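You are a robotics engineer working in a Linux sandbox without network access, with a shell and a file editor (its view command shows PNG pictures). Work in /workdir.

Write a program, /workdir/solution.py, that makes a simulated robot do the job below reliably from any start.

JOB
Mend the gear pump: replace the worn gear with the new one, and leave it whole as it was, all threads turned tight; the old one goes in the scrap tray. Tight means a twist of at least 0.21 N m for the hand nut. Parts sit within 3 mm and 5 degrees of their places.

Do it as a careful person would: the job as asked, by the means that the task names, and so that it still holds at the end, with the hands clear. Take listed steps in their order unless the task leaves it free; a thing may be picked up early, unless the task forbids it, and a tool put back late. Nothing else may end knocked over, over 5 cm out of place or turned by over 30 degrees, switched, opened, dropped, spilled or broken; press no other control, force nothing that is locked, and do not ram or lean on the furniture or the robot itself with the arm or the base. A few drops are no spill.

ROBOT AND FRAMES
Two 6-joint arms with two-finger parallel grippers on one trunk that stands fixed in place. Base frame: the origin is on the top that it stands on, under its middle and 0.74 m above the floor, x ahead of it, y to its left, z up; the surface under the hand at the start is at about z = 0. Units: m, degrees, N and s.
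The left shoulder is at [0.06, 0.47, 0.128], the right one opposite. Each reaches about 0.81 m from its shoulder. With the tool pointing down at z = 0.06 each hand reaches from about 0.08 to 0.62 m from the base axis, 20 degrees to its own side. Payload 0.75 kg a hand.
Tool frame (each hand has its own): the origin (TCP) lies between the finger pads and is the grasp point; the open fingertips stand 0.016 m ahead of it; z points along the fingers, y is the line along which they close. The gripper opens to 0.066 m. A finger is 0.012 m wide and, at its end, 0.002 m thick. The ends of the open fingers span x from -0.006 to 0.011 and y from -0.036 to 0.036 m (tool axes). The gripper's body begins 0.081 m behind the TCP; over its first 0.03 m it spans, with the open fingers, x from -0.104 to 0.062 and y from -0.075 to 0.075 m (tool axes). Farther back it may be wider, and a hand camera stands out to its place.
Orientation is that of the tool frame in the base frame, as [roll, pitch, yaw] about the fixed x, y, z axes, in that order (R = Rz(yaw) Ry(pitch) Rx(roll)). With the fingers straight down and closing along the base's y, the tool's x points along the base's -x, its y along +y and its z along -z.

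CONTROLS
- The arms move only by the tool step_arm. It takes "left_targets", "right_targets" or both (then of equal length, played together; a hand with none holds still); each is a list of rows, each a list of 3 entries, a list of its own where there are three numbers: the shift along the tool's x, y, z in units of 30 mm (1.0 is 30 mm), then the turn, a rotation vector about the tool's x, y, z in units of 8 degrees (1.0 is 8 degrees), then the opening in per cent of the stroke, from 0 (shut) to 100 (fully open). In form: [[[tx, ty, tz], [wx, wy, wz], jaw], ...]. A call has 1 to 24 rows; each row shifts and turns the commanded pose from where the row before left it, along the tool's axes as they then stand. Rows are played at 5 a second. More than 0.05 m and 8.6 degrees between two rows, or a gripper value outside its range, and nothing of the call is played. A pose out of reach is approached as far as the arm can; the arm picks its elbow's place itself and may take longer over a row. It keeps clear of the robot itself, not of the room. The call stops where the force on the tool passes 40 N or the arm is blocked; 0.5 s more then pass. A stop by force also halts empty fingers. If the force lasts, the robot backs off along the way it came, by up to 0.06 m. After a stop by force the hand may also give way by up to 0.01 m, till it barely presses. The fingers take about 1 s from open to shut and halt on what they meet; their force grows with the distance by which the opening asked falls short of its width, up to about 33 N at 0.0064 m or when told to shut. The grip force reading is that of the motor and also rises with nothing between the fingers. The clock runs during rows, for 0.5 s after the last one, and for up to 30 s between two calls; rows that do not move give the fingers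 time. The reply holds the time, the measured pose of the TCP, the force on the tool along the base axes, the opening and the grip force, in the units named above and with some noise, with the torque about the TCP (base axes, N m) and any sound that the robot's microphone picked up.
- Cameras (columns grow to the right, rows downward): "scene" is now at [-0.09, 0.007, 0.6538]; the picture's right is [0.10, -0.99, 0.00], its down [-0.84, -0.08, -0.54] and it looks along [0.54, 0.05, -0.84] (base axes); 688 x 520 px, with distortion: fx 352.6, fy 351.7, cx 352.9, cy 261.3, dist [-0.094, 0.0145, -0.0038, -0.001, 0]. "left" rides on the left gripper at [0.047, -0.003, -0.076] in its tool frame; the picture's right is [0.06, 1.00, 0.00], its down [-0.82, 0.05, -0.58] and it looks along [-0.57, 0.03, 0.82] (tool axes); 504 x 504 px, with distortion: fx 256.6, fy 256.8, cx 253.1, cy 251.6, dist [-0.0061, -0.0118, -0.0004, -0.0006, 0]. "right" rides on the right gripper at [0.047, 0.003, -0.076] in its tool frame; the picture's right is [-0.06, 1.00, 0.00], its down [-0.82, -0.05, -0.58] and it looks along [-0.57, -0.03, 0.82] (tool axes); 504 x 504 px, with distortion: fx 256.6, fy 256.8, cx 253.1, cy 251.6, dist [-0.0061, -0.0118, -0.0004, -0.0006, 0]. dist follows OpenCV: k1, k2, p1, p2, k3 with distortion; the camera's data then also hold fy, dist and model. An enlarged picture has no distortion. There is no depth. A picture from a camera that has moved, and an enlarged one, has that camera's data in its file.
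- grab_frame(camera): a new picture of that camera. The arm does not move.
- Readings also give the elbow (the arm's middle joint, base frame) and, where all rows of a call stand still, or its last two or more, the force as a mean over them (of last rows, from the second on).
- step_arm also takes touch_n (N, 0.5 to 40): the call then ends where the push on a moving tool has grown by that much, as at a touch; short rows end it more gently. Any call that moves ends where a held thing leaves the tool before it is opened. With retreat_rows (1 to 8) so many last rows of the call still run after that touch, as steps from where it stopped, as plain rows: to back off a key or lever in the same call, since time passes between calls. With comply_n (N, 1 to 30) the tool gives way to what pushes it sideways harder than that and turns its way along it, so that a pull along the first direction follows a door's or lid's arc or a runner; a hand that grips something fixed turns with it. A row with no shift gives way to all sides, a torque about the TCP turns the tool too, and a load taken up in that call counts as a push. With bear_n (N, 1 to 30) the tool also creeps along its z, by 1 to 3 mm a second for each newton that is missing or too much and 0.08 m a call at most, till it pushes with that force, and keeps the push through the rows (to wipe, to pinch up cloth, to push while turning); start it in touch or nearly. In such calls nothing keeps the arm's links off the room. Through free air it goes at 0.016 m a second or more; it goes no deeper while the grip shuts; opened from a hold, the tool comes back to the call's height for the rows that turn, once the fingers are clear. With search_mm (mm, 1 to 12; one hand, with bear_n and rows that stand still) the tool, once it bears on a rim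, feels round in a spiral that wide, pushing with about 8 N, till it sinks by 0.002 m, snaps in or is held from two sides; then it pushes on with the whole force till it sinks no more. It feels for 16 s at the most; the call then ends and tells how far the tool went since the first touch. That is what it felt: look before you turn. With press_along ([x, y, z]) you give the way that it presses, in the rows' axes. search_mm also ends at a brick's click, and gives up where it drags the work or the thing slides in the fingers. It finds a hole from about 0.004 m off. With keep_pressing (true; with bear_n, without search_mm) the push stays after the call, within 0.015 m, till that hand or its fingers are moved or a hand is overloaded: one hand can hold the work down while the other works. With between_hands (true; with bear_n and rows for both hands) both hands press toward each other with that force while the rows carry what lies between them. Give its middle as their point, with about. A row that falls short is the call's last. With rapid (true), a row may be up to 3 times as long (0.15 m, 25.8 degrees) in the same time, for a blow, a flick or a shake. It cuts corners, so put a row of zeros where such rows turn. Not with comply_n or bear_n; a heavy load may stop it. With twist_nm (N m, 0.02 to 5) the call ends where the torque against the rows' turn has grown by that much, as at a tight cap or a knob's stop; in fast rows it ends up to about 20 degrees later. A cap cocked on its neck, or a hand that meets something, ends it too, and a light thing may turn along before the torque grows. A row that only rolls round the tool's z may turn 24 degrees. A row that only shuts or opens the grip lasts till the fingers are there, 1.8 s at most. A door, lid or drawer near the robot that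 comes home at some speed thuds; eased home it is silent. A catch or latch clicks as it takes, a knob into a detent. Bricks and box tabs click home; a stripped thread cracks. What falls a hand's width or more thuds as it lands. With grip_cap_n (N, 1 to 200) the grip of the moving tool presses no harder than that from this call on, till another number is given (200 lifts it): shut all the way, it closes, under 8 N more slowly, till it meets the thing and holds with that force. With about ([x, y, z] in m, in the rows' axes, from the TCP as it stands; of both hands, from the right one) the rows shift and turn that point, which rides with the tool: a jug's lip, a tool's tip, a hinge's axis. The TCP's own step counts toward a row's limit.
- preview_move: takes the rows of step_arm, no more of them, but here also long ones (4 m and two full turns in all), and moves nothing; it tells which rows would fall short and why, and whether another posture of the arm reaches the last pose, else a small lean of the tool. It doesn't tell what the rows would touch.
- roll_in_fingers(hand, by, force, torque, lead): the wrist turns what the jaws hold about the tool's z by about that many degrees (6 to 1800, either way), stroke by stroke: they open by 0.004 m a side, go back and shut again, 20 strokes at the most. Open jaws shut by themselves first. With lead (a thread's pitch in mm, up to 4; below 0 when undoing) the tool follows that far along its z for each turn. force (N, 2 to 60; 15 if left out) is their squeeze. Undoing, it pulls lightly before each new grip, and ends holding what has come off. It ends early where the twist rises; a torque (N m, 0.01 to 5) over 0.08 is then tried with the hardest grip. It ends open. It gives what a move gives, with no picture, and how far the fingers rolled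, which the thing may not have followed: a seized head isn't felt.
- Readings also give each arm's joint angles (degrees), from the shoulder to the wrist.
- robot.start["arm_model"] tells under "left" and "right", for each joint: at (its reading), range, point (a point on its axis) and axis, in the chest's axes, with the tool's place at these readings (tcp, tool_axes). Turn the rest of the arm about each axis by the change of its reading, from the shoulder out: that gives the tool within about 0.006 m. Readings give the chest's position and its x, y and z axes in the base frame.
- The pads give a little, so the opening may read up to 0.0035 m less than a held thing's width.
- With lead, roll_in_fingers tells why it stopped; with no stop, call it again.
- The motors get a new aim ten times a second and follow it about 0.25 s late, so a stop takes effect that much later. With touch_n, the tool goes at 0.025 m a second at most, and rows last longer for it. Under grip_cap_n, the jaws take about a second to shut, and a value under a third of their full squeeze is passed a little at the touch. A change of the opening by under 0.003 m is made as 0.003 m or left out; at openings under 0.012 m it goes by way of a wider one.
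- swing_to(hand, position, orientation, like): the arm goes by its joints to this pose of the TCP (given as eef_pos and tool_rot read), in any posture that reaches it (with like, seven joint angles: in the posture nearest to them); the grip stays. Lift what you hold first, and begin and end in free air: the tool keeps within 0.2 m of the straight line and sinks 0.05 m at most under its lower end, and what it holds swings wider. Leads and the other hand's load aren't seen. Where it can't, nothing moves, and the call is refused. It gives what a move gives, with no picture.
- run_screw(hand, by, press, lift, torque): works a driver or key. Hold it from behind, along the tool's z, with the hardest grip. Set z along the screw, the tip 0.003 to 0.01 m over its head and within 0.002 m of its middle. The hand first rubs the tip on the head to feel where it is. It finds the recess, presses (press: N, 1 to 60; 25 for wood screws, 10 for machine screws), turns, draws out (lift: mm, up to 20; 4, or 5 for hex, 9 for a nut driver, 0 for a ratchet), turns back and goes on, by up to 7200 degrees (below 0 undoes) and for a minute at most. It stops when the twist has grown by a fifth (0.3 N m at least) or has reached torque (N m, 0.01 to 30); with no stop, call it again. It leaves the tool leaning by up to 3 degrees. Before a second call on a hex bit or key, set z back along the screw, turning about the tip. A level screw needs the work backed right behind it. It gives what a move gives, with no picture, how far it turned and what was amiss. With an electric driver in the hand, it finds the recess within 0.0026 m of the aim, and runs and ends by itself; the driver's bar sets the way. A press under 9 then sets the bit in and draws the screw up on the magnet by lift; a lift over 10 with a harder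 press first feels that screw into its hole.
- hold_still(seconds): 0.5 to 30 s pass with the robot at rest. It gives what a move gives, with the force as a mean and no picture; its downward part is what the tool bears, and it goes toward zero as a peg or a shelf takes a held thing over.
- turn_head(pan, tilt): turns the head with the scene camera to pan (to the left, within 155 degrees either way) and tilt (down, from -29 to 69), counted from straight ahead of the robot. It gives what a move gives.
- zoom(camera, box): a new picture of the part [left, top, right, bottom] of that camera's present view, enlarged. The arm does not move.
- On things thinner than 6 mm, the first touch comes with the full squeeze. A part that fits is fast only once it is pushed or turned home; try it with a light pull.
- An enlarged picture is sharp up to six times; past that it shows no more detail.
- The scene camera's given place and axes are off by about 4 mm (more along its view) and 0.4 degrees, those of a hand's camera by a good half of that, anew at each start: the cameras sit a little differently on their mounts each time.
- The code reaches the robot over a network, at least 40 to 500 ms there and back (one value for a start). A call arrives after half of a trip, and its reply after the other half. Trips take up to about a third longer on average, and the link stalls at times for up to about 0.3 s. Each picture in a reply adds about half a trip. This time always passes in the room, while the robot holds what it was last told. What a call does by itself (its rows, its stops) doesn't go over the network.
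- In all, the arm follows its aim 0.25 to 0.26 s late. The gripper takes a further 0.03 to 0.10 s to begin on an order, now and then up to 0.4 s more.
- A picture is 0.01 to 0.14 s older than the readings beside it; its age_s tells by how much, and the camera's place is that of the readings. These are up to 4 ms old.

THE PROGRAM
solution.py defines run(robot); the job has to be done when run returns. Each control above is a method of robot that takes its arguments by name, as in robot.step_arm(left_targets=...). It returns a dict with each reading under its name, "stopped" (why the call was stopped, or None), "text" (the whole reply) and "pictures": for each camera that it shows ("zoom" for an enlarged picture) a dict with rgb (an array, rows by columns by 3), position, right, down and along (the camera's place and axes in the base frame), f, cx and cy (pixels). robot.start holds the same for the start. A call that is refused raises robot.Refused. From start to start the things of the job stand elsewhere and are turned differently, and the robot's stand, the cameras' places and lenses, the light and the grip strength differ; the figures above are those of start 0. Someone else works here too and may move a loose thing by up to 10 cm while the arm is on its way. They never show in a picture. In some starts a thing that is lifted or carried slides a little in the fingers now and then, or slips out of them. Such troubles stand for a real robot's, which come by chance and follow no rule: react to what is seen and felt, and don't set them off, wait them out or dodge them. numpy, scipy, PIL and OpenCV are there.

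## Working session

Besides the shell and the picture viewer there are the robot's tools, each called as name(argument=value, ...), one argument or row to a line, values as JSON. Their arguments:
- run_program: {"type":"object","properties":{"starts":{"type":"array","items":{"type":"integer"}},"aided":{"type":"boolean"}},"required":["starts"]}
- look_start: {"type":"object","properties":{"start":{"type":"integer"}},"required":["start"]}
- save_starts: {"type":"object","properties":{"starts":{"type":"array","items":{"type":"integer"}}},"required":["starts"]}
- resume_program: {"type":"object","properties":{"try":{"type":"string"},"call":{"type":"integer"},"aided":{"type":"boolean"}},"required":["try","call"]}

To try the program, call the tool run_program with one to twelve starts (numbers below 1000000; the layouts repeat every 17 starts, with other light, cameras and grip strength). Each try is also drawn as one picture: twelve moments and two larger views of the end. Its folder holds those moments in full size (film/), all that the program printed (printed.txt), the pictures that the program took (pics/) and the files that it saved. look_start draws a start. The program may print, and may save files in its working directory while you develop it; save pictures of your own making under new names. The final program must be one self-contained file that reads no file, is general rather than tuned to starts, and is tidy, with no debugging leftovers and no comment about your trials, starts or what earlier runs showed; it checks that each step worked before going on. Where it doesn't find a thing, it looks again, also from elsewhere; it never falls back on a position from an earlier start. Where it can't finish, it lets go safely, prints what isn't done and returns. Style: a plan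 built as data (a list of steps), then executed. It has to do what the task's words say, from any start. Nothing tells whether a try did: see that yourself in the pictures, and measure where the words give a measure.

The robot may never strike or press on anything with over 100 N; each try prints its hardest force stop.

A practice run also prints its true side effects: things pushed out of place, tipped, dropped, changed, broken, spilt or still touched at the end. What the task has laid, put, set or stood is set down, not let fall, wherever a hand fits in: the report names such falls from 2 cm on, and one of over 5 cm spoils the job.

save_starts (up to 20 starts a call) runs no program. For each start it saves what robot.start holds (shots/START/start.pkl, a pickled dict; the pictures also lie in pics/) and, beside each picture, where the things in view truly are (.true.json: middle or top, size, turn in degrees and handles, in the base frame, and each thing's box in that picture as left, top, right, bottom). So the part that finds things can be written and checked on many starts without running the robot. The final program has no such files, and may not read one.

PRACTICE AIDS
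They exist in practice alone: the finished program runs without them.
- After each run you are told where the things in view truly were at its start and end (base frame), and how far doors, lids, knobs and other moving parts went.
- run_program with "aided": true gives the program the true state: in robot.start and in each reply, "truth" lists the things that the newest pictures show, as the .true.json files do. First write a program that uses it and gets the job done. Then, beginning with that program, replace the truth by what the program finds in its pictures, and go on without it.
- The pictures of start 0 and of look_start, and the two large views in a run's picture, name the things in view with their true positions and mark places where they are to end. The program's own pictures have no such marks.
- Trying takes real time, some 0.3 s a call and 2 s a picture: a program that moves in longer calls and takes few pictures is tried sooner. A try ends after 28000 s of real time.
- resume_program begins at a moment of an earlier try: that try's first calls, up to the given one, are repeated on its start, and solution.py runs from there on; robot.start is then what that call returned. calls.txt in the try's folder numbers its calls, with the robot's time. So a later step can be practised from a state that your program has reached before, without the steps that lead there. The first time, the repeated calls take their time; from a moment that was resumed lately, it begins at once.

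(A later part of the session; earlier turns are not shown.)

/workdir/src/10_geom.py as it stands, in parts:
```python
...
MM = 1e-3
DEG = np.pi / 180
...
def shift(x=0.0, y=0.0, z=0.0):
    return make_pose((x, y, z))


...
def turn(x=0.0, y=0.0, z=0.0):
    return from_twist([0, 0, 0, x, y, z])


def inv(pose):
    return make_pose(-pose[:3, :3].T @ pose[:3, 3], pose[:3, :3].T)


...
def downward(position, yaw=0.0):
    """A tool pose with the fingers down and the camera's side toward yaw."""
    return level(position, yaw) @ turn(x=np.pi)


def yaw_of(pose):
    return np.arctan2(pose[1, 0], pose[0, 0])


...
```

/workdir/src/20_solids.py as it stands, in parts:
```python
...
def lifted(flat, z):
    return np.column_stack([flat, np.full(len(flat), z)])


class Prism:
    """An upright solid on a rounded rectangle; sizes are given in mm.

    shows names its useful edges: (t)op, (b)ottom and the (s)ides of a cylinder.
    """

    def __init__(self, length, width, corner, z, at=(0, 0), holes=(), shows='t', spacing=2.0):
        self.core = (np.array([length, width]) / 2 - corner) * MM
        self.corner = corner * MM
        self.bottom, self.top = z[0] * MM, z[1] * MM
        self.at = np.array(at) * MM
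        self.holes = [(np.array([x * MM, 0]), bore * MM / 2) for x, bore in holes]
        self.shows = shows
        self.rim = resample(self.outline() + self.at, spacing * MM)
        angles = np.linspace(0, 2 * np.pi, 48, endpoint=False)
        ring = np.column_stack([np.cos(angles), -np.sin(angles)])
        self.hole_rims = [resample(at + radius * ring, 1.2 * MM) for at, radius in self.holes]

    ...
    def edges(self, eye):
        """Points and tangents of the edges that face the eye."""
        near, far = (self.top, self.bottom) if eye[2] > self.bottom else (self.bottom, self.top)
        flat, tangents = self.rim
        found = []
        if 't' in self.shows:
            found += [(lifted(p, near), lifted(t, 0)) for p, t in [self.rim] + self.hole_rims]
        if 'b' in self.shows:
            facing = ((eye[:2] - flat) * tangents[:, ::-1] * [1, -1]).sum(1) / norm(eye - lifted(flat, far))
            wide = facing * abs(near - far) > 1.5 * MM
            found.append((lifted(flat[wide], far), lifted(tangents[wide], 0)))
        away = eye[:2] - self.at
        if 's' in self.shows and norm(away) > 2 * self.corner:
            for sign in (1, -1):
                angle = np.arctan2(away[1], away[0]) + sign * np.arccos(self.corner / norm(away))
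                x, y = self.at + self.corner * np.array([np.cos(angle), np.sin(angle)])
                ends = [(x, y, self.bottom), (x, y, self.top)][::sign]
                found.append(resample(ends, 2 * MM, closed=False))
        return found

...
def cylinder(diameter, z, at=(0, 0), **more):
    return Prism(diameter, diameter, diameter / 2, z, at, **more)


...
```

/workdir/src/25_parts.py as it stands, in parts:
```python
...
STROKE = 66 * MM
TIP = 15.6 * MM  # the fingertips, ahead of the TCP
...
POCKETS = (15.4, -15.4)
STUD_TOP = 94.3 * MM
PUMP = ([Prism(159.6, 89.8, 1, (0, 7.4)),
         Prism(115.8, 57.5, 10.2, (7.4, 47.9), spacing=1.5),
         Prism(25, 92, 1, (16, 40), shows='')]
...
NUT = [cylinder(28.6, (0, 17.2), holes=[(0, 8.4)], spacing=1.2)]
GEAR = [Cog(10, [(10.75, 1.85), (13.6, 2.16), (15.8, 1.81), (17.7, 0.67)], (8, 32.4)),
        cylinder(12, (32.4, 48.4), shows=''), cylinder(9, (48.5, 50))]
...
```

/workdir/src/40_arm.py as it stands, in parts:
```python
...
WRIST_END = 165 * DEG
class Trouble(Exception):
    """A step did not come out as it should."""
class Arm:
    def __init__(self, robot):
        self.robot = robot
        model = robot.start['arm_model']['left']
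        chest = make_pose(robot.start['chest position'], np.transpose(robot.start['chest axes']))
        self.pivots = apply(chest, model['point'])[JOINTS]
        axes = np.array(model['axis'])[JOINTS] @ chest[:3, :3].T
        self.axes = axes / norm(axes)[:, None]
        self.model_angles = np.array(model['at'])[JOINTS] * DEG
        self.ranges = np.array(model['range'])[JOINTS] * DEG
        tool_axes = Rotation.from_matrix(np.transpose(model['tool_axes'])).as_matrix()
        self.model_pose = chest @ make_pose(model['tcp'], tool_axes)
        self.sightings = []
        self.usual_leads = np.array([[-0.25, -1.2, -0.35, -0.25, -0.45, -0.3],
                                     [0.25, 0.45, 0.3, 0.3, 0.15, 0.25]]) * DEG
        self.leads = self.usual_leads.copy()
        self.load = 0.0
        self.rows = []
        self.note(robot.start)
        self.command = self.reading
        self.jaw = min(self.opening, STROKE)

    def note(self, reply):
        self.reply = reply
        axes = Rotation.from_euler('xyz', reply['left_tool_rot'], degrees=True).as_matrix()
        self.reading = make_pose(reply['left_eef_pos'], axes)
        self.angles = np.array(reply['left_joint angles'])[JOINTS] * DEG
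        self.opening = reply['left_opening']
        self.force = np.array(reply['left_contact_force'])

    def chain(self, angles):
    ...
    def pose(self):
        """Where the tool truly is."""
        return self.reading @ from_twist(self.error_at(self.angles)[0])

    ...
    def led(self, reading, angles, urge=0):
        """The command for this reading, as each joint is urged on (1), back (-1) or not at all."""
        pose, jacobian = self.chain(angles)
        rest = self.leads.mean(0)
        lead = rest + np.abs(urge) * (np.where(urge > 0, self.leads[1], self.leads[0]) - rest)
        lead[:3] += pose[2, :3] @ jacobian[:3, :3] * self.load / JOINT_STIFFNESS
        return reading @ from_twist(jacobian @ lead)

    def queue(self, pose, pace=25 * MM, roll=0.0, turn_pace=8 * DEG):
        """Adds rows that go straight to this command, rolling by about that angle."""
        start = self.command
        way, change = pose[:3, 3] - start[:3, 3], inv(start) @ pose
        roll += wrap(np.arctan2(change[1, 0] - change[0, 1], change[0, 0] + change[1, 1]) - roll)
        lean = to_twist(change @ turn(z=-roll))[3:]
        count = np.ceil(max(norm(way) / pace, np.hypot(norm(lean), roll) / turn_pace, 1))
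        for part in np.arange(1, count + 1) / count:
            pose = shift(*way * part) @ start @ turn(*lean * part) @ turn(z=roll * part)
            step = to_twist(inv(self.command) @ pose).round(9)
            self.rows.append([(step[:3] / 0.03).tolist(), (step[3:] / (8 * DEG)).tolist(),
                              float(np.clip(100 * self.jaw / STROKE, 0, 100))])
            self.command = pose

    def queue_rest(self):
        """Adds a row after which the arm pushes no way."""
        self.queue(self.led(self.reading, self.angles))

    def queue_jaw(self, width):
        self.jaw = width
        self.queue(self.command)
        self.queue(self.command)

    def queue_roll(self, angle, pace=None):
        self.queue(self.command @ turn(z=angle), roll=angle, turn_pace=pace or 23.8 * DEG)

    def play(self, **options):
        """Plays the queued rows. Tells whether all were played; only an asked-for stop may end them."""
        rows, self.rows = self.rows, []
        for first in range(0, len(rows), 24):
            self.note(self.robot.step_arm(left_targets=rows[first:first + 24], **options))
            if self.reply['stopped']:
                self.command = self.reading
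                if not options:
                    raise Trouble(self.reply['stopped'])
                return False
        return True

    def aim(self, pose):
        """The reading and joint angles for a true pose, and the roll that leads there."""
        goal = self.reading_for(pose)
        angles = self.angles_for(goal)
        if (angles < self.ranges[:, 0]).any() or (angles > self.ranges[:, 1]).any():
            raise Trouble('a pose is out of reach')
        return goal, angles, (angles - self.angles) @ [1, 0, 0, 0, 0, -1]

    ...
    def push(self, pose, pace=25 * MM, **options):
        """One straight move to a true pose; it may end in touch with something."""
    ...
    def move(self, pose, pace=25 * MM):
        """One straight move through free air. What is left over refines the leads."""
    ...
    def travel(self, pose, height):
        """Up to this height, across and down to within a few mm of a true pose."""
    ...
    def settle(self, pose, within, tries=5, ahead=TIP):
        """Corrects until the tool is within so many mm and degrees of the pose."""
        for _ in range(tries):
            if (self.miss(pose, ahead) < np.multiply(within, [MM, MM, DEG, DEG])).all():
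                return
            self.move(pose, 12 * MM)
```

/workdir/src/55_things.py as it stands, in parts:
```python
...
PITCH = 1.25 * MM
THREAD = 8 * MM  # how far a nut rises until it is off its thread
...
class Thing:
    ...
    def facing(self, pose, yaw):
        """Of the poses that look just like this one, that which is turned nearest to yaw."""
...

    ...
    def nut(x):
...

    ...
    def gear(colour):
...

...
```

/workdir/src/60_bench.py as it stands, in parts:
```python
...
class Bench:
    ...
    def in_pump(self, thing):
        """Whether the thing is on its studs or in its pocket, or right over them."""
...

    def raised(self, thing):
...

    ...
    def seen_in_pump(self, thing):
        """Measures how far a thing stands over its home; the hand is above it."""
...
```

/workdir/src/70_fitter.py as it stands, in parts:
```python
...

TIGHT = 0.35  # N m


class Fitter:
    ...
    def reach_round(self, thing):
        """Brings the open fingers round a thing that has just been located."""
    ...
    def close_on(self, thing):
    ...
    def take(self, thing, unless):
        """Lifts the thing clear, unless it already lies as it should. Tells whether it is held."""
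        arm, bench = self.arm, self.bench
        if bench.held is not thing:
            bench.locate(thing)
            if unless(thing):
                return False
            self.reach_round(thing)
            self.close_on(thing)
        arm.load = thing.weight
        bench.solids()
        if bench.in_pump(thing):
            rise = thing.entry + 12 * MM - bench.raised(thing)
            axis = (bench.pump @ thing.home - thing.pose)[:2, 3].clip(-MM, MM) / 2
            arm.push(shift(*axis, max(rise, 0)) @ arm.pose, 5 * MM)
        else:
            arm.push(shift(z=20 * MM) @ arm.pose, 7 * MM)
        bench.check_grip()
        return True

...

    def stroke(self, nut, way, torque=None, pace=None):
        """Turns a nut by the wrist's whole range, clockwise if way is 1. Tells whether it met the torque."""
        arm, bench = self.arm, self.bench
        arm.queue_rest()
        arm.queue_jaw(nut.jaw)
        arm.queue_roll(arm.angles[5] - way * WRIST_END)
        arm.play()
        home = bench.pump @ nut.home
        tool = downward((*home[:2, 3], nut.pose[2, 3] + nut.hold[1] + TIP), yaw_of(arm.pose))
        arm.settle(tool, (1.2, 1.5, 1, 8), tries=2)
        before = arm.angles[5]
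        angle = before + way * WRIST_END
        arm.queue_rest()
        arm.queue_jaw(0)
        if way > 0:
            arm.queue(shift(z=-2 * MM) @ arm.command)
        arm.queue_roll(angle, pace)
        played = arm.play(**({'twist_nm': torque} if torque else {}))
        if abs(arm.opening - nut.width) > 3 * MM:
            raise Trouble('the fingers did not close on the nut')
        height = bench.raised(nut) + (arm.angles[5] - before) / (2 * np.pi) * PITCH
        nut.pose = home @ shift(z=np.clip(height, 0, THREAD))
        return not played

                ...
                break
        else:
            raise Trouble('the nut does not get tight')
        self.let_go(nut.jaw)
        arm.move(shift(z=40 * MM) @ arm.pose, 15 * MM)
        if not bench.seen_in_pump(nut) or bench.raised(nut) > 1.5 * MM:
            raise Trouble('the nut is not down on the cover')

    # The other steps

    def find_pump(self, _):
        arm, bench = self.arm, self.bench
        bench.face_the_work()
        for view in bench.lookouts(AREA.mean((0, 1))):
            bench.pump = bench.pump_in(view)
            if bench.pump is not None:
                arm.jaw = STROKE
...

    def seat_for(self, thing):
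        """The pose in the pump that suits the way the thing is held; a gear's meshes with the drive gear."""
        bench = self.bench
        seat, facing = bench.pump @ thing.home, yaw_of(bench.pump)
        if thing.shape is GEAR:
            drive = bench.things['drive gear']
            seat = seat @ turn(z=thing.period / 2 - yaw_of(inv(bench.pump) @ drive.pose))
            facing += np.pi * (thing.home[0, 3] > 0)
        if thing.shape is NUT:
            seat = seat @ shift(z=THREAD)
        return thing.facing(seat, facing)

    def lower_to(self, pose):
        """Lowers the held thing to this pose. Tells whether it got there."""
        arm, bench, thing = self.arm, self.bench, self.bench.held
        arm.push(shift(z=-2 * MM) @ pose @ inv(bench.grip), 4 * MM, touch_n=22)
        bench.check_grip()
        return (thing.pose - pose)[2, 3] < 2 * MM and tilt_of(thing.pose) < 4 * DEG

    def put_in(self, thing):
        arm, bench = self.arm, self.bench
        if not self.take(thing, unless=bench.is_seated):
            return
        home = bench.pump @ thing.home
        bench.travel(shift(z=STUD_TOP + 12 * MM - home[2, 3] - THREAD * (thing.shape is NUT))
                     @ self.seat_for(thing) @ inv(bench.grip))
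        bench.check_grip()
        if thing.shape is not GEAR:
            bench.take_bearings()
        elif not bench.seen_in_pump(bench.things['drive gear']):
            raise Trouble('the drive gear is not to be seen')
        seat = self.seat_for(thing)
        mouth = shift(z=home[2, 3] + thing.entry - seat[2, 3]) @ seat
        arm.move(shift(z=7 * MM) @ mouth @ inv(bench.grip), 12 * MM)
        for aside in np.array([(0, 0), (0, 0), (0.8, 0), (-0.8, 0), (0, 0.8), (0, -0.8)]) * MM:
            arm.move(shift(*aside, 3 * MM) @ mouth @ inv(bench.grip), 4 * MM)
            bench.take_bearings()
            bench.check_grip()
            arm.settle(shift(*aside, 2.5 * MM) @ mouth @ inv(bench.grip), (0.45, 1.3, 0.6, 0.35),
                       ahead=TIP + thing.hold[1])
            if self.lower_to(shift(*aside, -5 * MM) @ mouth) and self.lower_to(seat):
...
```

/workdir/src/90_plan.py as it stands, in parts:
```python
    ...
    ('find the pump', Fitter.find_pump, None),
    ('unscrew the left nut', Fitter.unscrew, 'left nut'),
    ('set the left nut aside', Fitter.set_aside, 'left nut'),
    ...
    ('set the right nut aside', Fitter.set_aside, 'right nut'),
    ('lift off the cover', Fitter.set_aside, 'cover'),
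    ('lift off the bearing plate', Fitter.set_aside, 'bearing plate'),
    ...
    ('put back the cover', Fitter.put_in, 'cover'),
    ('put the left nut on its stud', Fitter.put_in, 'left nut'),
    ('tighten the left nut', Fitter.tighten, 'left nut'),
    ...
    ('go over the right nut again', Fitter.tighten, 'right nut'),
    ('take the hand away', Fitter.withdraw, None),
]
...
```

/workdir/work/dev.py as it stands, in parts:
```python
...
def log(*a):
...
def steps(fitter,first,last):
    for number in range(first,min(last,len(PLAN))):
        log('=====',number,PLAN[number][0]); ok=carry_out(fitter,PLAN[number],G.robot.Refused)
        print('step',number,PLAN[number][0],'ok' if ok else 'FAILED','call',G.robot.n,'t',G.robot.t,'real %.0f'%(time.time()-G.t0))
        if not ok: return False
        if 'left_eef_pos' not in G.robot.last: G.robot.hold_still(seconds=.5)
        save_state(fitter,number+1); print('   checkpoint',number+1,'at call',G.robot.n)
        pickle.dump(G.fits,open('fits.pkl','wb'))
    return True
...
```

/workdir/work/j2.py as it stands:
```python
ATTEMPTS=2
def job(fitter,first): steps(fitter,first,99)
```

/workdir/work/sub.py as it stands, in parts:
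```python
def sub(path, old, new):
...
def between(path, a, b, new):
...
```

View /workdir/work/leaf.png

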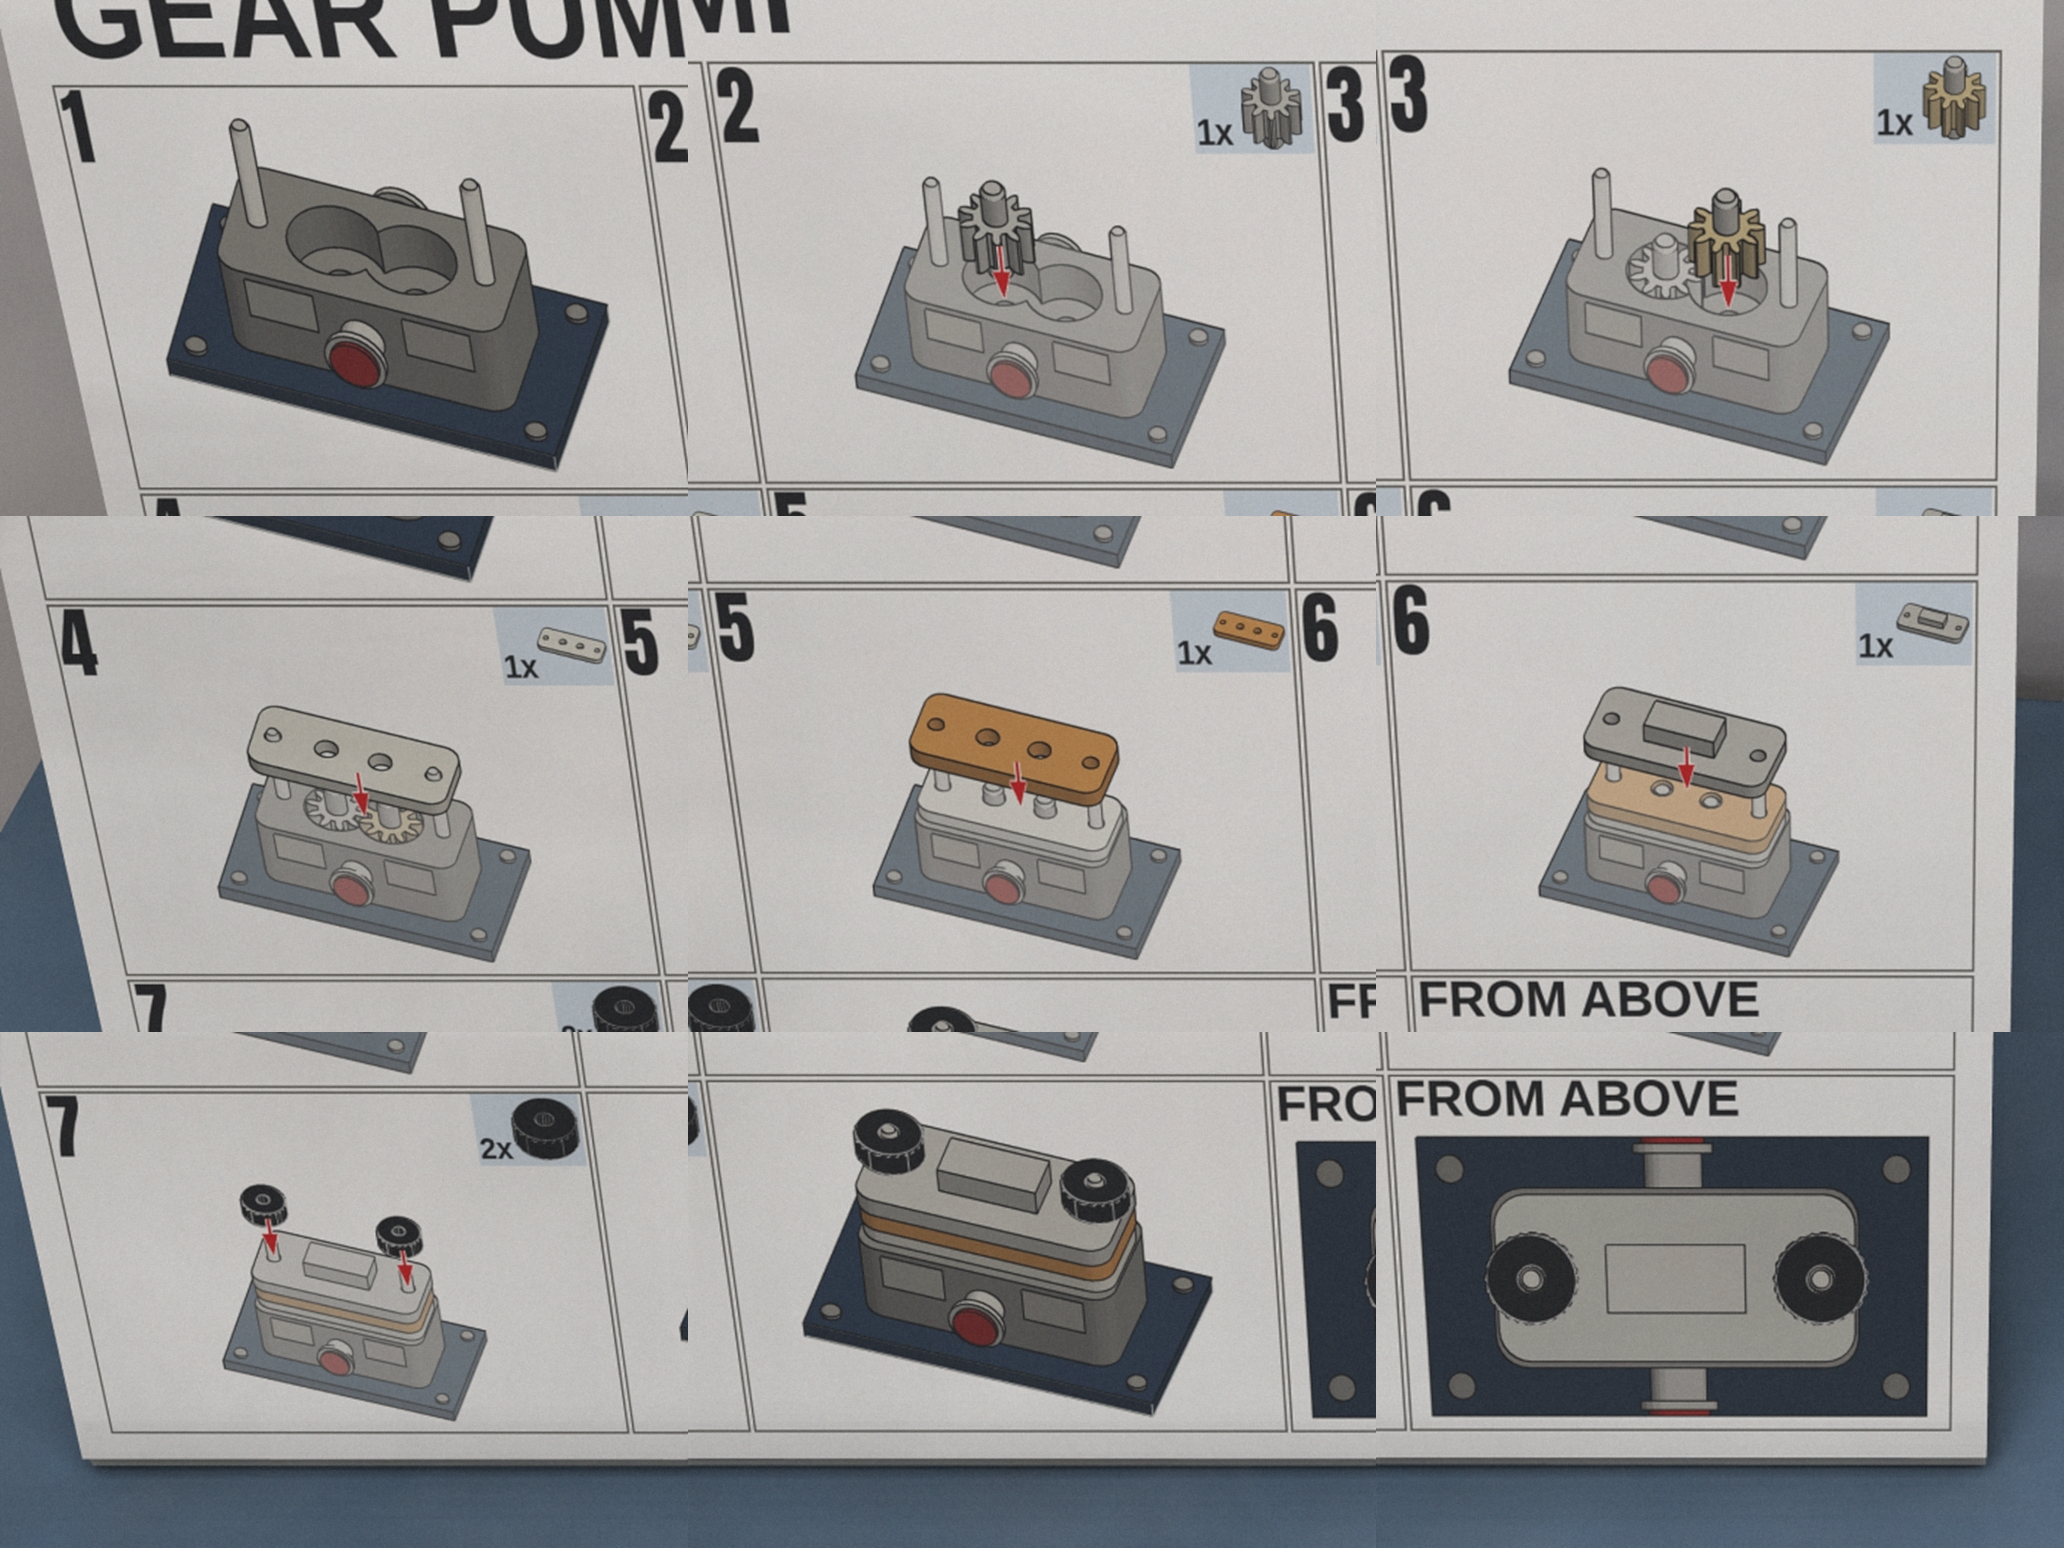

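View /workdir/runs/016_start3/film.png

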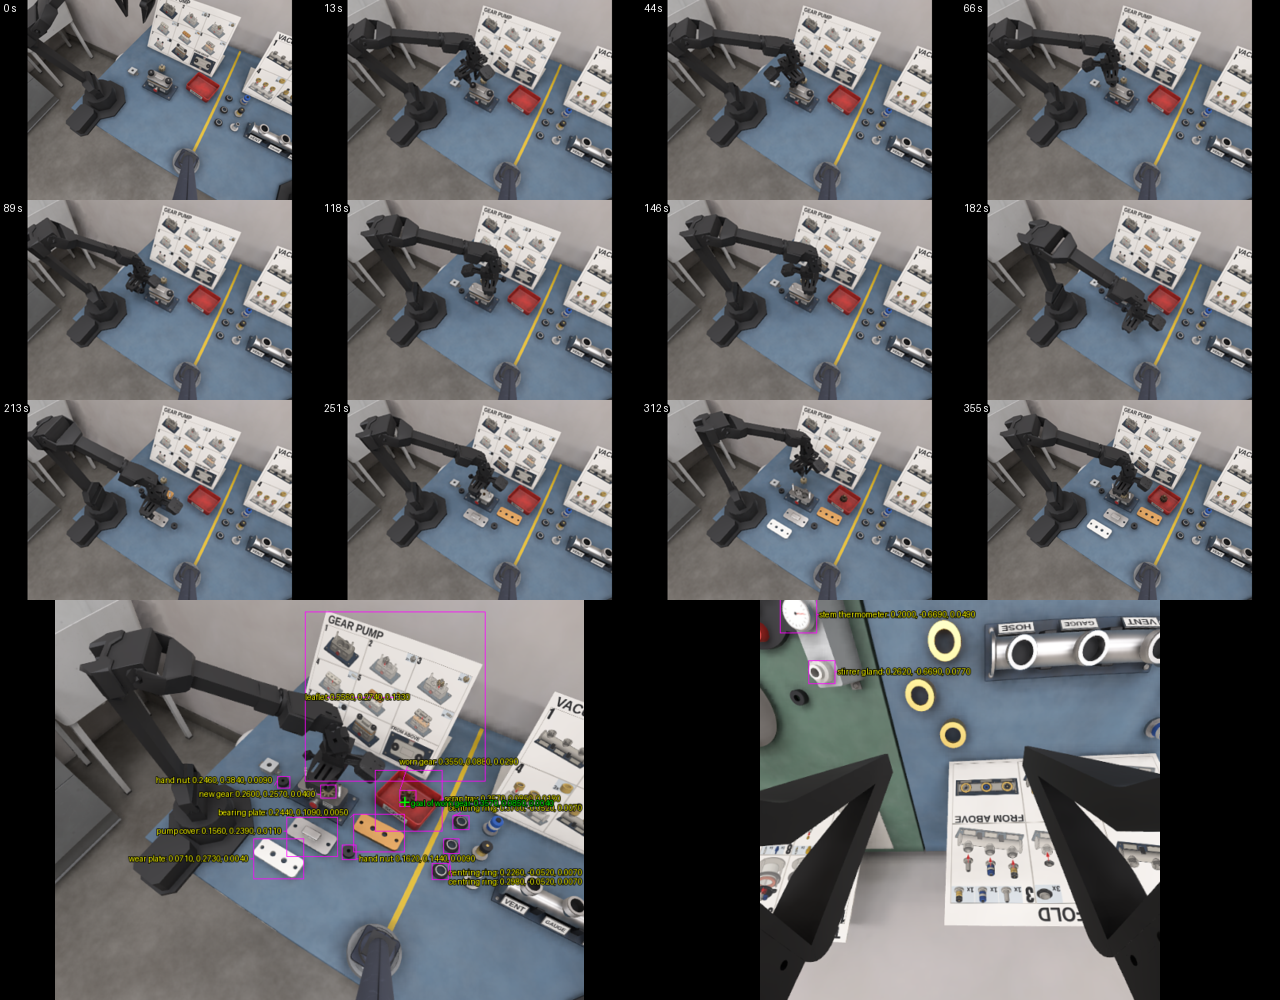

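```bash
cd /workdir
PYTHONPATH=work python3 - <<'E'
from sub import *
p='src/20_solids.py'
sub(p,"shows names its useful edges: (t)op, (b)ottom and the (s)ides of a cylinder.","shows names its useful edges: (t)op, (h)oles, (b)ottom and the (s)ides of a cylinder.")
sub(p,"holes=(), shows='t', spacing","holes=(), shows='th', spacing")
sub(p,"""        if 't' in self.shows:
            found += [(lifted(p, near), lifted(t, 0)) for p, t in [self.rim] + self.hole_rims]
""","""        for p, t in [self.rim] * ('t' in self.shows) + self.hole_rims * ('h' in self.shows):
            found.append((lifted(p, near), lifted(t, 0)))
""")
p='src/25_parts.py'
sub(p,"Prism(115.8, 57.5, 10.2, (7.4, 47.9), spacing=1.5),","Prism(115.8, 57.5, 10.2, (7.4, 47.9), holes=[(x, 40) for x in POCKETS], shows='t', spacing=1.5),")
p='src/40_arm.py'
sub(p,"""[[-0.25, -1.2, -0.35, -0.25, -0.45, -0.3],
                                     [0.25, 0.45, 0.3, 0.3, 0.15, 0.25]]""","""[[-0.25, -1.6, -0.65, -0.25, -0.35, -0.3],
                                     [0.25, 0.05, 0.05, 0.3, 0.3, 0.3]]""")
sub(p,"""        self.command = self.reading
        self.jaw = min(self.opening, STROKE)
""","""        self.jaw = min(self.opening, STROKE)
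        self.anchor()
""")
sub(p,"""        self.force = np.array(reply['left_contact_force'])
""","""        self.pull = -reply['left_contact_force'][2]
        self.torque = reply['left_moment'][2]
""")
sub(p,"""    def queue(self, pose, pace""","""    def anchor(self):
        \"\"\"Gives the arm a command that is exactly known, which a stop leaves it without.\"\"\"
        self.command, rest = self.reading, self.led(self.reading, self.angles)
        self.note(self.robot.swing_to(
            hand='left', position=rest[:3, 3].tolist(), like=self.reply['left_joint angles'],
            orientation=Rotation.from_matrix(rest[:3, :3]).as_euler('xyz', degrees=True).tolist()))
        self.command = rest

    def queue(self, pose, pace""")
sub(p,"""    def queue_rest(self):
        \"\"\"Adds a row after which the arm pushes no way.\"\"\"
        self.queue(self.led(self.reading, self.angles))
""","""    def queue_rest(self, pose=None):
        \"\"\"Adds a row after which the arm pushes no way where it is, or once it is in this pose.\"\"\"
        self.queue(self.led(self.reading, self.angles) if pose is None else self.led(*self.aim(pose)[:2]))
""")
sub(p,"""            if self.reply['stopped']:
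                self.command = self.reading
                if not options:
                    raise Trouble(self.reply['stopped'])
                return False
""","""            stop = self.reply['stopped']
            if stop:
                self.anchor()
                if 'asked' not in stop:
                    raise Trouble(stop)
                return False
""")
p='src/70_fitter.py'
sub(p,"TIGHT = 0.35  # N m\n","TIGHT = 0.32  # N m\nFREE_PULL = 19  # N: a nut that takes more to lift is still on its thread\nOVER_BOSS = 86 * MM\n")
sub(p,"""            self.reach_round(thing)
            self.close_on(thing)
        arm.load""","""            self.reach_round(thing)
            if thing.shape is NUT and bench.in_pump(thing):
                self.unscrew(thing)
            else:
                self.close_on(thing)
        arm.load""")
between(p,"    def stroke(self","    # The other steps",'''    def stroke(self, nut, way, pace=None, **options):
        """Turns a nut by the wrist's whole range, clockwise if way is 1. Tells whether it went all the way."""
        arm, bench = self.arm, self.bench
        home = bench.pump @ nut.home
        place = *home[:2, 3], max(nut.pose[2, 3] + nut.hold[1], OVER_BOSS) + TIP
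        arm.queue_rest(downward(place, yaw_of(arm.pose)))
        arm.queue_jaw(nut.jaw)
        arm.queue_roll(arm.angles[5] - way * WRIST_END)
        arm.play()
        arm.settle(downward(place, yaw_of(arm.pose)), (1.5, 1.5, 1, 8), tries=2)
        before = arm.angles[5]
        arm.queue_rest()
        arm.queue_jaw(0)
        arm.queue(shift(z=-2 * MM if way > 0 else 0) @ arm.command)
        arm.queue_roll(before + way * WRIST_END, pace)
        whole = arm.play(**options)
        if abs(arm.opening - nut.width) > 3 * MM:
            raise Trouble('the fingers did not close on the nut')
        height = bench.raised(nut) + (arm.angles[5] - before) / (2 * np.pi) * PITCH
        nut.pose = home @ shift(z=np.clip(height, 0, THREAD))
        return whole

    def unscrew(self, nut):
        """Turns a nut between the open fingers until a light pull lifts it."""
        arm, bench = self.arm, self.bench
        for _ in range(11):
            self.stroke(nut, -1)
            if bench.raised(nut) > THREAD - PITCH / 2:
                tool = arm.pose
                arm.push(shift(z=4.5 * MM) @ tool, 2 * MM)
                if (arm.pose - tool)[2, 3] > 2.2 * MM and arm.pull < FREE_PULL:
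                    bench.held, bench.grip = nut, inv(tool) @ nut.facing(nut.pose, yaw_of(tool))
                    return
                arm.push(tool)
        raise Trouble('the nut does not come off')

    def resists(self):
        """Whether the gripped nut stands a slow twist of the wanted torque."""
        arm = self.arm
        for _ in range(4):
            arm.queue_roll(2 * DEG)
            arm.play()
            if arm.torque > TIGHT:
                return True
        return False

    def screw_on(self, nut):
        arm, bench = self.arm, self.bench
        self.put_in(nut)
        self.reach_round(nut)
        for _ in range(11):
            pace = 10 * DEG if bench.raised(nut) < 2 * PITCH else None
            if not self.stroke(nut, 1, pace, twist_nm=TIGHT) and self.resists():
                break
        else:
            raise Trouble('the nut does not get tight')
        arm.queue_jaw(nut.jaw)
        arm.play()
        arm.move(shift(z=40 * MM) @ arm.pose, 15 * MM)
        if not bench.seen_in_pump(nut) or bench.raised(nut) > 1.5 * MM:
            raise Trouble('the nut is not down on the cover')

''')
between(p,"    def seat_for(self","    def lower_to",'''    def seat_for(self, thing, yaw):
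        """The thing's pose in the pump that is turned nearest to yaw; a gear's meshes with the drive gear."""
        bench = self.bench
        seat = bench.pump @ thing.home
        if thing.shape is GEAR:
            seat = seat @ turn(z=thing.period / 2 - yaw_of(inv(bench.pump) @ bench.things['drive gear'].pose))
        return thing.facing(shift(z=THREAD * (thing.shape is NUT)) @ seat, yaw)

''')
sub(p,"""        bench.travel(shift(z=STUD_TOP + 12 * MM - home[2, 3] - THREAD * (thing.shape is NUT))
                     @ self.seat_for(thing) @ inv(bench.grip))
""","""        seat = self.seat_for(thing, yaw_of(home) + np.pi * (thing.shape is GEAR and thing.home[0, 3] > 0))
        bench.travel(shift(z=STUD_TOP + 12 * MM - seat[2, 3]) @ seat @ inv(bench.grip))
""")
sub(p,"        seat = self.seat_for(thing)\n","        seat = self.seat_for(thing, yaw_of(seat))\n")
p='src/90_plan.py'
between(p,"    ('unscrew the left nut'","    ('lift off the cover'","""    ('take off the left nut', Fitter.set_aside, 'left nut'),
    ('take off the right nut', Fitter.set_aside, 'right nut'),
""")
between(p,"    ('put the left nut on","    ('take the hand away'","""    ('screw on the left nut', Fitter.screw_on, 'left nut'),
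    ('screw on the right nut', Fitter.screw_on, 'right nut'),
    ('go over the left nut again', Fitter.screw_on, 'left nut'),
""")
p='work/dev.py'
sub(p,"        if not ok: return False\n","        log('LEADS',(fitter.arm.leads/DEG).ravel())\n        if not ok: return False\n")
E
cat work/sub.py; grep -n "\.force" src/*.py; sed -i 's/^ATTEMPTS=2/ATTEMPTS=3/' work/j2.py; ./mk j2
```

```text
def sub(path, old, new):
    s=open(path).read(); assert s.count(old)==1,(path,old,s.count(old)); open(path,'w').write(s.replace(old,new))
def between(path, a, b, new):
    s=open(path).read(); i=s.index(a); j=s.index(b,i+1) if b else len(s); open(path,'w').write(s[:i]+new+s[j:])
1559 solution.py
```

run_program(
  starts=[1,9,10,12],
  aided=true,
)

```text
start 1: the program ran to its end; ended at 404 s after 227 calls; force stops 0; side effects: none; picture: runs/018_start1/film.png
truly, at the start (base frame, m): new gear middle [0.371, 0.276, 0.025], turned -87.0 degrees; wear plate middle [0.26, 0.272, 0.052], turned -90.0 degrees; bearing plate middle [0.26, 0.272, 0.061], turned -90.0 degrees; pump cover middle [0.26, 0.272, 0.077], turned -90.0 degrees; hand nut middle [0.26, 0.318, 0.084], turned -90.0 degrees; hand nut middle [0.26, 0.226, 0.084], turned -90.0 degrees; scrap tray top [0.163, 0.066, 0.004], turned -101.0 degrees; stirrer gland middle [0.262, -0.669, 0.077], turned -90.0 degrees; stem thermometer middle [0.2, -0.669, 0.049], turned -90.0 degrees; leaflet middle [0.539, -0.308, 0.133], turned -90.0 degrees; leaflet middle [0.548, 0.195, 0.133], turned -102.0 degrees; scrap tray middle [0.163, 0.066, 0.018], turned -101.0 degrees; paddle stirrer middle [0.475, -0.765, 0.09], turned -90.0 degrees
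truly, at the end (base frame, m): drive gear middle [0.26, 0.287, 0.04], turned -90.0 degrees; new gear middle [0.381, 0.197, 0.021], turned -83.0 degrees; wear plate middle [0.034, 0.132, 0.004], turned -30.0 degrees; bearing plate middle [0.058, 0.254, 0.005], turned -90.0 degrees; pump cover middle [0.147, 0.265, 0.011], turned -90.0 degrees; hand nut middle [0.261, 0.154, 0.009], turned -168.0 degrees; hand nut middle [0.171, 0.171, 0.009], turned -155.0 degrees; worn gear middle [0.162, 0.071, 0.029], turned -54.0 degrees; scrap tray top [0.163, 0.066, 0.004], turned -101.0 degrees; stirrer gland middle [0.262, -0.669, 0.077], turned -90.0 degrees; stem thermometer middle [0.2, -0.669, 0.049], turned -90.0 degrees; thermometer pocket middle [0.138, -0.669, 0.05], turned -90.0 degrees; leaflet middle [0.539, -0.308, 0.133], turned -90.0 degrees; leaflet middle [0.548, 0.195, 0.133], turned -102.0 degrees; paddle stirrer middle [0.475, -0.765, 0.09], turned -90.0 degrees
step 0 find the pump ok call 7 t 6.5 real 17
   checkpoint 1 at call 8
step 1 take off the left nut ok call 47 t 104.5 real 268
   checkpoint 2 at call 48
step 2 take off the right nut ok call 83 t 197.0 real 487
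   checkpoint 3 at call 84
step 3 lift off the cover ok call 103 t 225.2 real 571
   checkpoint 4 at call 104
step 4 lift off the bearing plate ok call 124 t 254.9 real 654
   checkpoint 5 at call 125
step 5 lift off the wear plate ok call 148 t 289.6 real 739
   checkpoint 6 at call 149
step 6 find the worn gear ok call 154 t 296.1 real 755
   checkpoint 7 at call 155
step 7 put the worn gear in the scrap tray ok call 176 t 328.0 real 825
   checkpoint 8 at call 177
put in the new gear: a part is no longer where it was
put in the new gear: a part is nowhere to be seen
put in the new gear: a part is nowhere to be seen
step 8 put in the new gear FAILED call 227 t 402.9 real 970

start 9: the program ran to its end; ended at 581 s after 391 calls; force stops 1, the hardest at 45 N; side effects: pump cover is still touched; pump nut0 is still touched; picture: runs/018_start9/film.png
truly, at the start (base frame, m): new gear middle [0.303, 0.414, 0.025], turned 166.0 degrees; wear plate middle [0.26, 0.272, 0.052], turned -90.0 degrees; bearing plate middle [0.26, 0.272, 0.061], turned -90.0 degrees; pump cover middle [0.26, 0.272, 0.077], turned -90.0 degrees; hand nut middle [0.26, 0.318, 0.084], turned -90.0 degrees; hand nut middle [0.26, 0.226, 0.084], turned -90.0 degrees; scrap tray top [0.214, 0.071, 0.004], turned -124.0 degrees; leaflet middle [0.524, 0.283, 0.133], turned -89.0 degrees; stirrer gland middle [0.262, -0.669, 0.077], turned -90.0 degrees; stem thermometer middle [0.2, -0.669, 0.049], turned -90.0 degrees; scrap tray middle [0.214, 0.071, 0.018], turned -124.0 degrees; leaflet middle [0.539, -0.308, 0.133], turned -90.0 degrees; centring ring middle [0.298, -0.052, 0.007], turned -90.0 degrees; centring ring middle [0.37, -0.052, 0.007], turned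 -90.0 degrees
truly, at the end (base frame, m): new gear middle [0.26, 0.257, 0.04], turned -144.0 degrees; wear plate middle [0.261, 0.272, 0.052], turned -90.0 degrees; bearing plate middle [0.261, 0.273, 0.061], turned -90.0 degrees; pump cover middle [0.261, 0.272, 0.077], turned -90.0 degrees; hand nut middle [0.26, 0.318, 0.083], turned 146.0 degrees; hand nut middle [0.281, 0.168, 0.009], turned -162.0 degrees; worn gear middle [0.214, 0.073, 0.029], turned -69.0 degrees; scrap tray top [0.214, 0.071, 0.004], turned -124.0 degrees; scrap tray middle [0.214, 0.071, 0.018], turned -124.0 degrees; leaflet middle [0.524, 0.283, 0.133], turned -89.0 degrees; stirrer gland middle [0.262, -0.669, 0.077], turned -90.0 degrees; stem thermometer middle [0.2, -0.669, 0.049], turned -90.0 degrees; leaflet middle [0.539, -0.308, 0.133], turned -90.0 degrees; centring ring middle [0.226, -0.052, 0.007], turned -90.0 degrees; centring ring middle [0.298, -0.052, 0.007], turned -90.0 degrees; centring ring middle [0.37, -0.052, 0.007], turned -90.0 degrees
step 0 find the pump ok call 7 t 5.5 real 15
   checkpoint 1 at call 8
step 1 take off the left nut ok call 50 t 98.8 real 255
   checkpoint 2 at call 51
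step 2 take off the right nut ok call 93 t 190.8 real 468
   checkpoint 3 at call 94
step 3 lift off the cover ok call 114 t 215.2 real 532
   checkpoint 4 at call 115
step 4 lift off the bearing plate ok call 136 t 241.7 real 613
   checkpoint 5 at call 137
step 5 lift off the wear plate ok call 158 t 269.1 real 680
   checkpoint 6 at call 159
step 6 find the worn gear ok call 164 t 274.2 real 690
   checkpoint 7 at call 165
step 7 put the worn gear in the scrap tray ok call 187 t 301.9 real 749
   checkpoint 8 at call 188
step 8 put in the new gear ok call 221 t 338.2 real 837
   checkpoint 9 at call 222
step 9 put back the wear plate ok call 248 t 369.1 real 919
   checkpoint 10 at call 249
step 10 put back the bearing plate ok call 284 t 406.7 real 1033
   checkpoint 11 at call 285
step 11 put back the cover ok call 311 t 434.8 real 1120
   checkpoint 12 at call 312
screw on the left nut: stopped in row 14 (left hand): the force on the tool passed its limit at 45 N (the readings are from after the stop); the commanded pose is now the measured one
screw on the left nut: stopped in row 14 (left hand): the arm was blocked (hand on something outside); the commanded pose is now the measured one
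screw on the left nut: the fingers did not close on the nut
step 12 screw on the left nut FAILED call 391 t 581.0 real 1606

start 10: the program ran to its end; ended at 370 s after 223 calls; force stops 0; side effects: pump worn is still touched; picture: runs/018_start10/film.png
truly, at the start (base frame, m): new gear middle [0.207, 0.463, 0.025], turned 67.0 degrees; wear plate middle [0.26, 0.272, 0.052], turned -90.0 degrees; bearing plate middle [0.26, 0.272, 0.061], turned -90.0 degrees; pump cover middle [0.26, 0.272, 0.077], turned -90.0 degrees; hand nut middle [0.26, 0.318, 0.084], turned -90.0 degrees; hand nut middle [0.26, 0.226, 0.084], turned -90.0 degrees; scrap tray top [0.178, 0.065, 0.004], turned -76.0 degrees; stirrer gland middle [0.262, -0.669, 0.077], turned -90.0 degrees; stem thermometer middle [0.2, -0.669, 0.049], turned -90.0 degrees; leaflet middle [0.539, -0.308, 0.133], turned -90.0 degrees; leaflet middle [0.561, 0.157, 0.133], turned -108.0 degrees
truly, at the end (base frame, m): drive gear middle [0.26, 0.287, 0.04], turned -90.0 degrees; new gear middle [0.207, 0.463, 0.025], turned 67.0 degrees; wear plate middle [0.281, 0.131, 0.004], turned -89.0 degrees; bearing plate middle [0.05, 0.272, 0.005], turned -119.0 degrees; pump cover middle [0.152, 0.24, 0.011], turned -89.0 degrees; hand nut middle [0.244, 0.388, 0.009], turned -167.0 degrees; hand nut middle [0.077, 0.185, 0.009], turned -147.0 degrees; worn gear middle [0.263, 0.454, 0.192], turned -56.0 degrees; scrap tray top [0.178, 0.065, 0.004], turned -76.0 degrees; stirrer gland middle [0.262, -0.669, 0.077], turned -90.0 degrees; stem thermometer middle [0.2, -0.669, 0.049], turned -90.0 degrees; thermometer pocket middle [0.138, -0.669, 0.05], turned -90.0 degrees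; leaflet middle [0.539, -0.308, 0.133], turned -90.0 degrees; paddle stirrer middle [0.475, -0.765, 0.09], turned -90.0 degrees; leaflet middle [0.561, 0.157, 0.133], turned -108.0 degrees; scrap tray middle [0.178, 0.065, 0.018], turned -76.0 degrees
step 0 find the pump ok call 7 t 6.5 real 17
   checkpoint 1 at call 8
step 1 take off the left nut ok call 43 t 97.2 real 252
   checkpoint 2 at call 44
step 2 take off the right nut ok call 81 t 188.5 real 459
   checkpoint 3 at call 82
step 3 lift off the cover ok call 105 t 218.4 real 546
   checkpoint 4 at call 106
step 4 lift off the bearing plate ok call 125 t 245.2 real 627
   checkpoint 5 at call 126
step 5 lift off the wear plate ok call 148 t 275.9 real 702
   checkpoint 6 at call 149
step 6 find the worn gear ok call 154 t 280.9 real 714
   checkpoint 7 at call 155
put the worn gear in the scrap tray: a part is nowhere to be seen
put the worn gear in the scrap tray: a part is nowhere to be seen
put the worn gear in the scrap tray: a part is nowhere to be seen
step 7 put the worn gear in the scrap tray FAILED call 223 t 369.0 real 930

start 12: the program ran to its end; ended at 822 s after 453 calls; force stops 2, the hardest at 49 N; side effects: none; picture: runs/018_start12/film.png
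truly, at the start (base frame, m): new gear middle [0.122, 0.2, 0.025], turned -38.0 degrees; wear plate middle [0.21, 0.222, 0.052], turned -90.0 degrees; bearing plate middle [0.21, 0.222, 0.061], turned -90.0 degrees; pump cover middle [0.21, 0.222, 0.077], turned -90.0 degrees; hand nut middle [0.21, 0.268, 0.084], turned -90.0 degrees; hand nut middle [0.21, 0.176, 0.084], turned -90.0 degrees; scrap tray top [0.202, 0.021, 0.004], turned -104.0 degrees; leaflet middle [0.489, -0.358, 0.133], turned -90.0 degrees; stirrer gland middle [0.212, -0.719, 0.077], turned -90.0 degrees; stem thermometer middle [0.15, -0.719, 0.049], turned -90.0 degrees; leaflet middle [0.511, 0.115, 0.133], turned -76.0 degrees; vacuum sensor middle [0.34, -0.172, 0.026], turned -90.0 degrees; vent plug middle [0.265, -0.168, 0.024], turned -90.0 degrees; hose nozzle middle [0.19, -0.172, 0.024], turned -90.0 degrees; paddle stirrer middle [0.425, -0.815, 0.09], turned -90.0 degrees
truly, at the end (base frame, m): new gear middle [0.21, 0.206, 0.04], turned 0.0 degrees; wear plate middle [0.21, 0.221, 0.052], turned -89.0 degrees; bearing plate middle [0.209, 0.221, 0.061], turned -90.0 degrees; pump cover middle [0.21, 0.221, 0.077], turned -90.0 degrees; hand nut middle [0.21, 0.268, 0.084], turned -141.0 degrees; hand nut middle [0.21, 0.176, 0.084], turned -159.0 degrees; worn gear middle [0.202, 0.02, 0.029], turned -69.0 degrees; scrap tray top [0.202, 0.021, 0.004], turned -104.0 degrees; scrap tray middle [0.202, 0.021, 0.018], turned -104.0 degrees; leaflet middle [0.489, -0.358, 0.133], turned -90.0 degrees; leaflet middle [0.511, 0.115, 0.133], turned -76.0 degrees; stirrer gland middle [0.212, -0.719, 0.077], turned -90.0 degrees; centring ring middle [0.176, -0.102, 0.007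], turned -90.0 degrees; centring ring middle [0.248, -0.102, 0.007], turned -90.0 degrees; centring ring middle [0.32, -0.102, 0.007], turned -90.0 degrees; vacuum sensor middle [0.34, -0.172, 0.026], turned -90.0 degrees
step 0 find the pump ok call 7 t 7.7 real 20
   checkpoint 1 at call 8
step 1 take off the left nut ok call 44 t 104.6 real 270
   checkpoint 2 at call 45
step 2 take off the right nut ok call 80 t 198.9 real 503
   checkpoint 3 at call 81
step 3 lift off the cover ok call 100 t 229.0 real 602
   checkpoint 4 at call 101
step 4 lift off the bearing plate ok call 122 t 260.9 real 684
   checkpoint 5 at call 123
step 5 lift off the wear plate ok call 143 t 292.9 real 763
   checkpoint 6 at call 144
step 6 find the worn gear ok call 149 t 298.8 real 779
   checkpoint 7 at call 150
put the worn gear in the scrap tray: stopped in row 9 (left hand): the held thing left the tool; the commanded pose is now the measured one
step 7 put the worn gear in the scrap tray ok call 184 t 351.1 real 885
   checkpoint 8 at call 185
step 8 put in the new gear ok call 211 t 386.7 real 966
   checkpoint 9 at call 212
step 9 put back the wear plate ok call 237 t 422.7 real 1069
   checkpoint 10 at call 238
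step 10 put back the bearing plate ok call 263 t 459.0 real 1197
   checkpoint 11 at call 264
step 11 put back the cover ok call 289 t 493.8 real 1312
   checkpoint 12 at call 290
step 12 screw on the left nut ok call 341 t 605.3 real 1642
   checkpoint 13 at call 342
screw on the right nut: stopped in row 11 (left hand): the held thing left the tool; the commanded pose is now the measured one
step 13 screw on the right nut ok call 413 t 752.7 real 2103
   checkpoint 14 at call 414
go over the left nut again: stopped in row 15 (left hand): the force on the tool passed its limit at 40 N (the readings are from after the stop); the commanded pose is now the measured one
go over the left nut again: stopped in row 18 (left hand): the force on the tool passed its limit at 49 N (the readings are from after the stop); the commanded pose is now the measured one
go over the left nut again: stopped in row 15 (left hand): the held thing left the tool; the commanded pose is now the measured one
step 14 go over the left nut again FAILED call 453 t 821.4 real 2334
```

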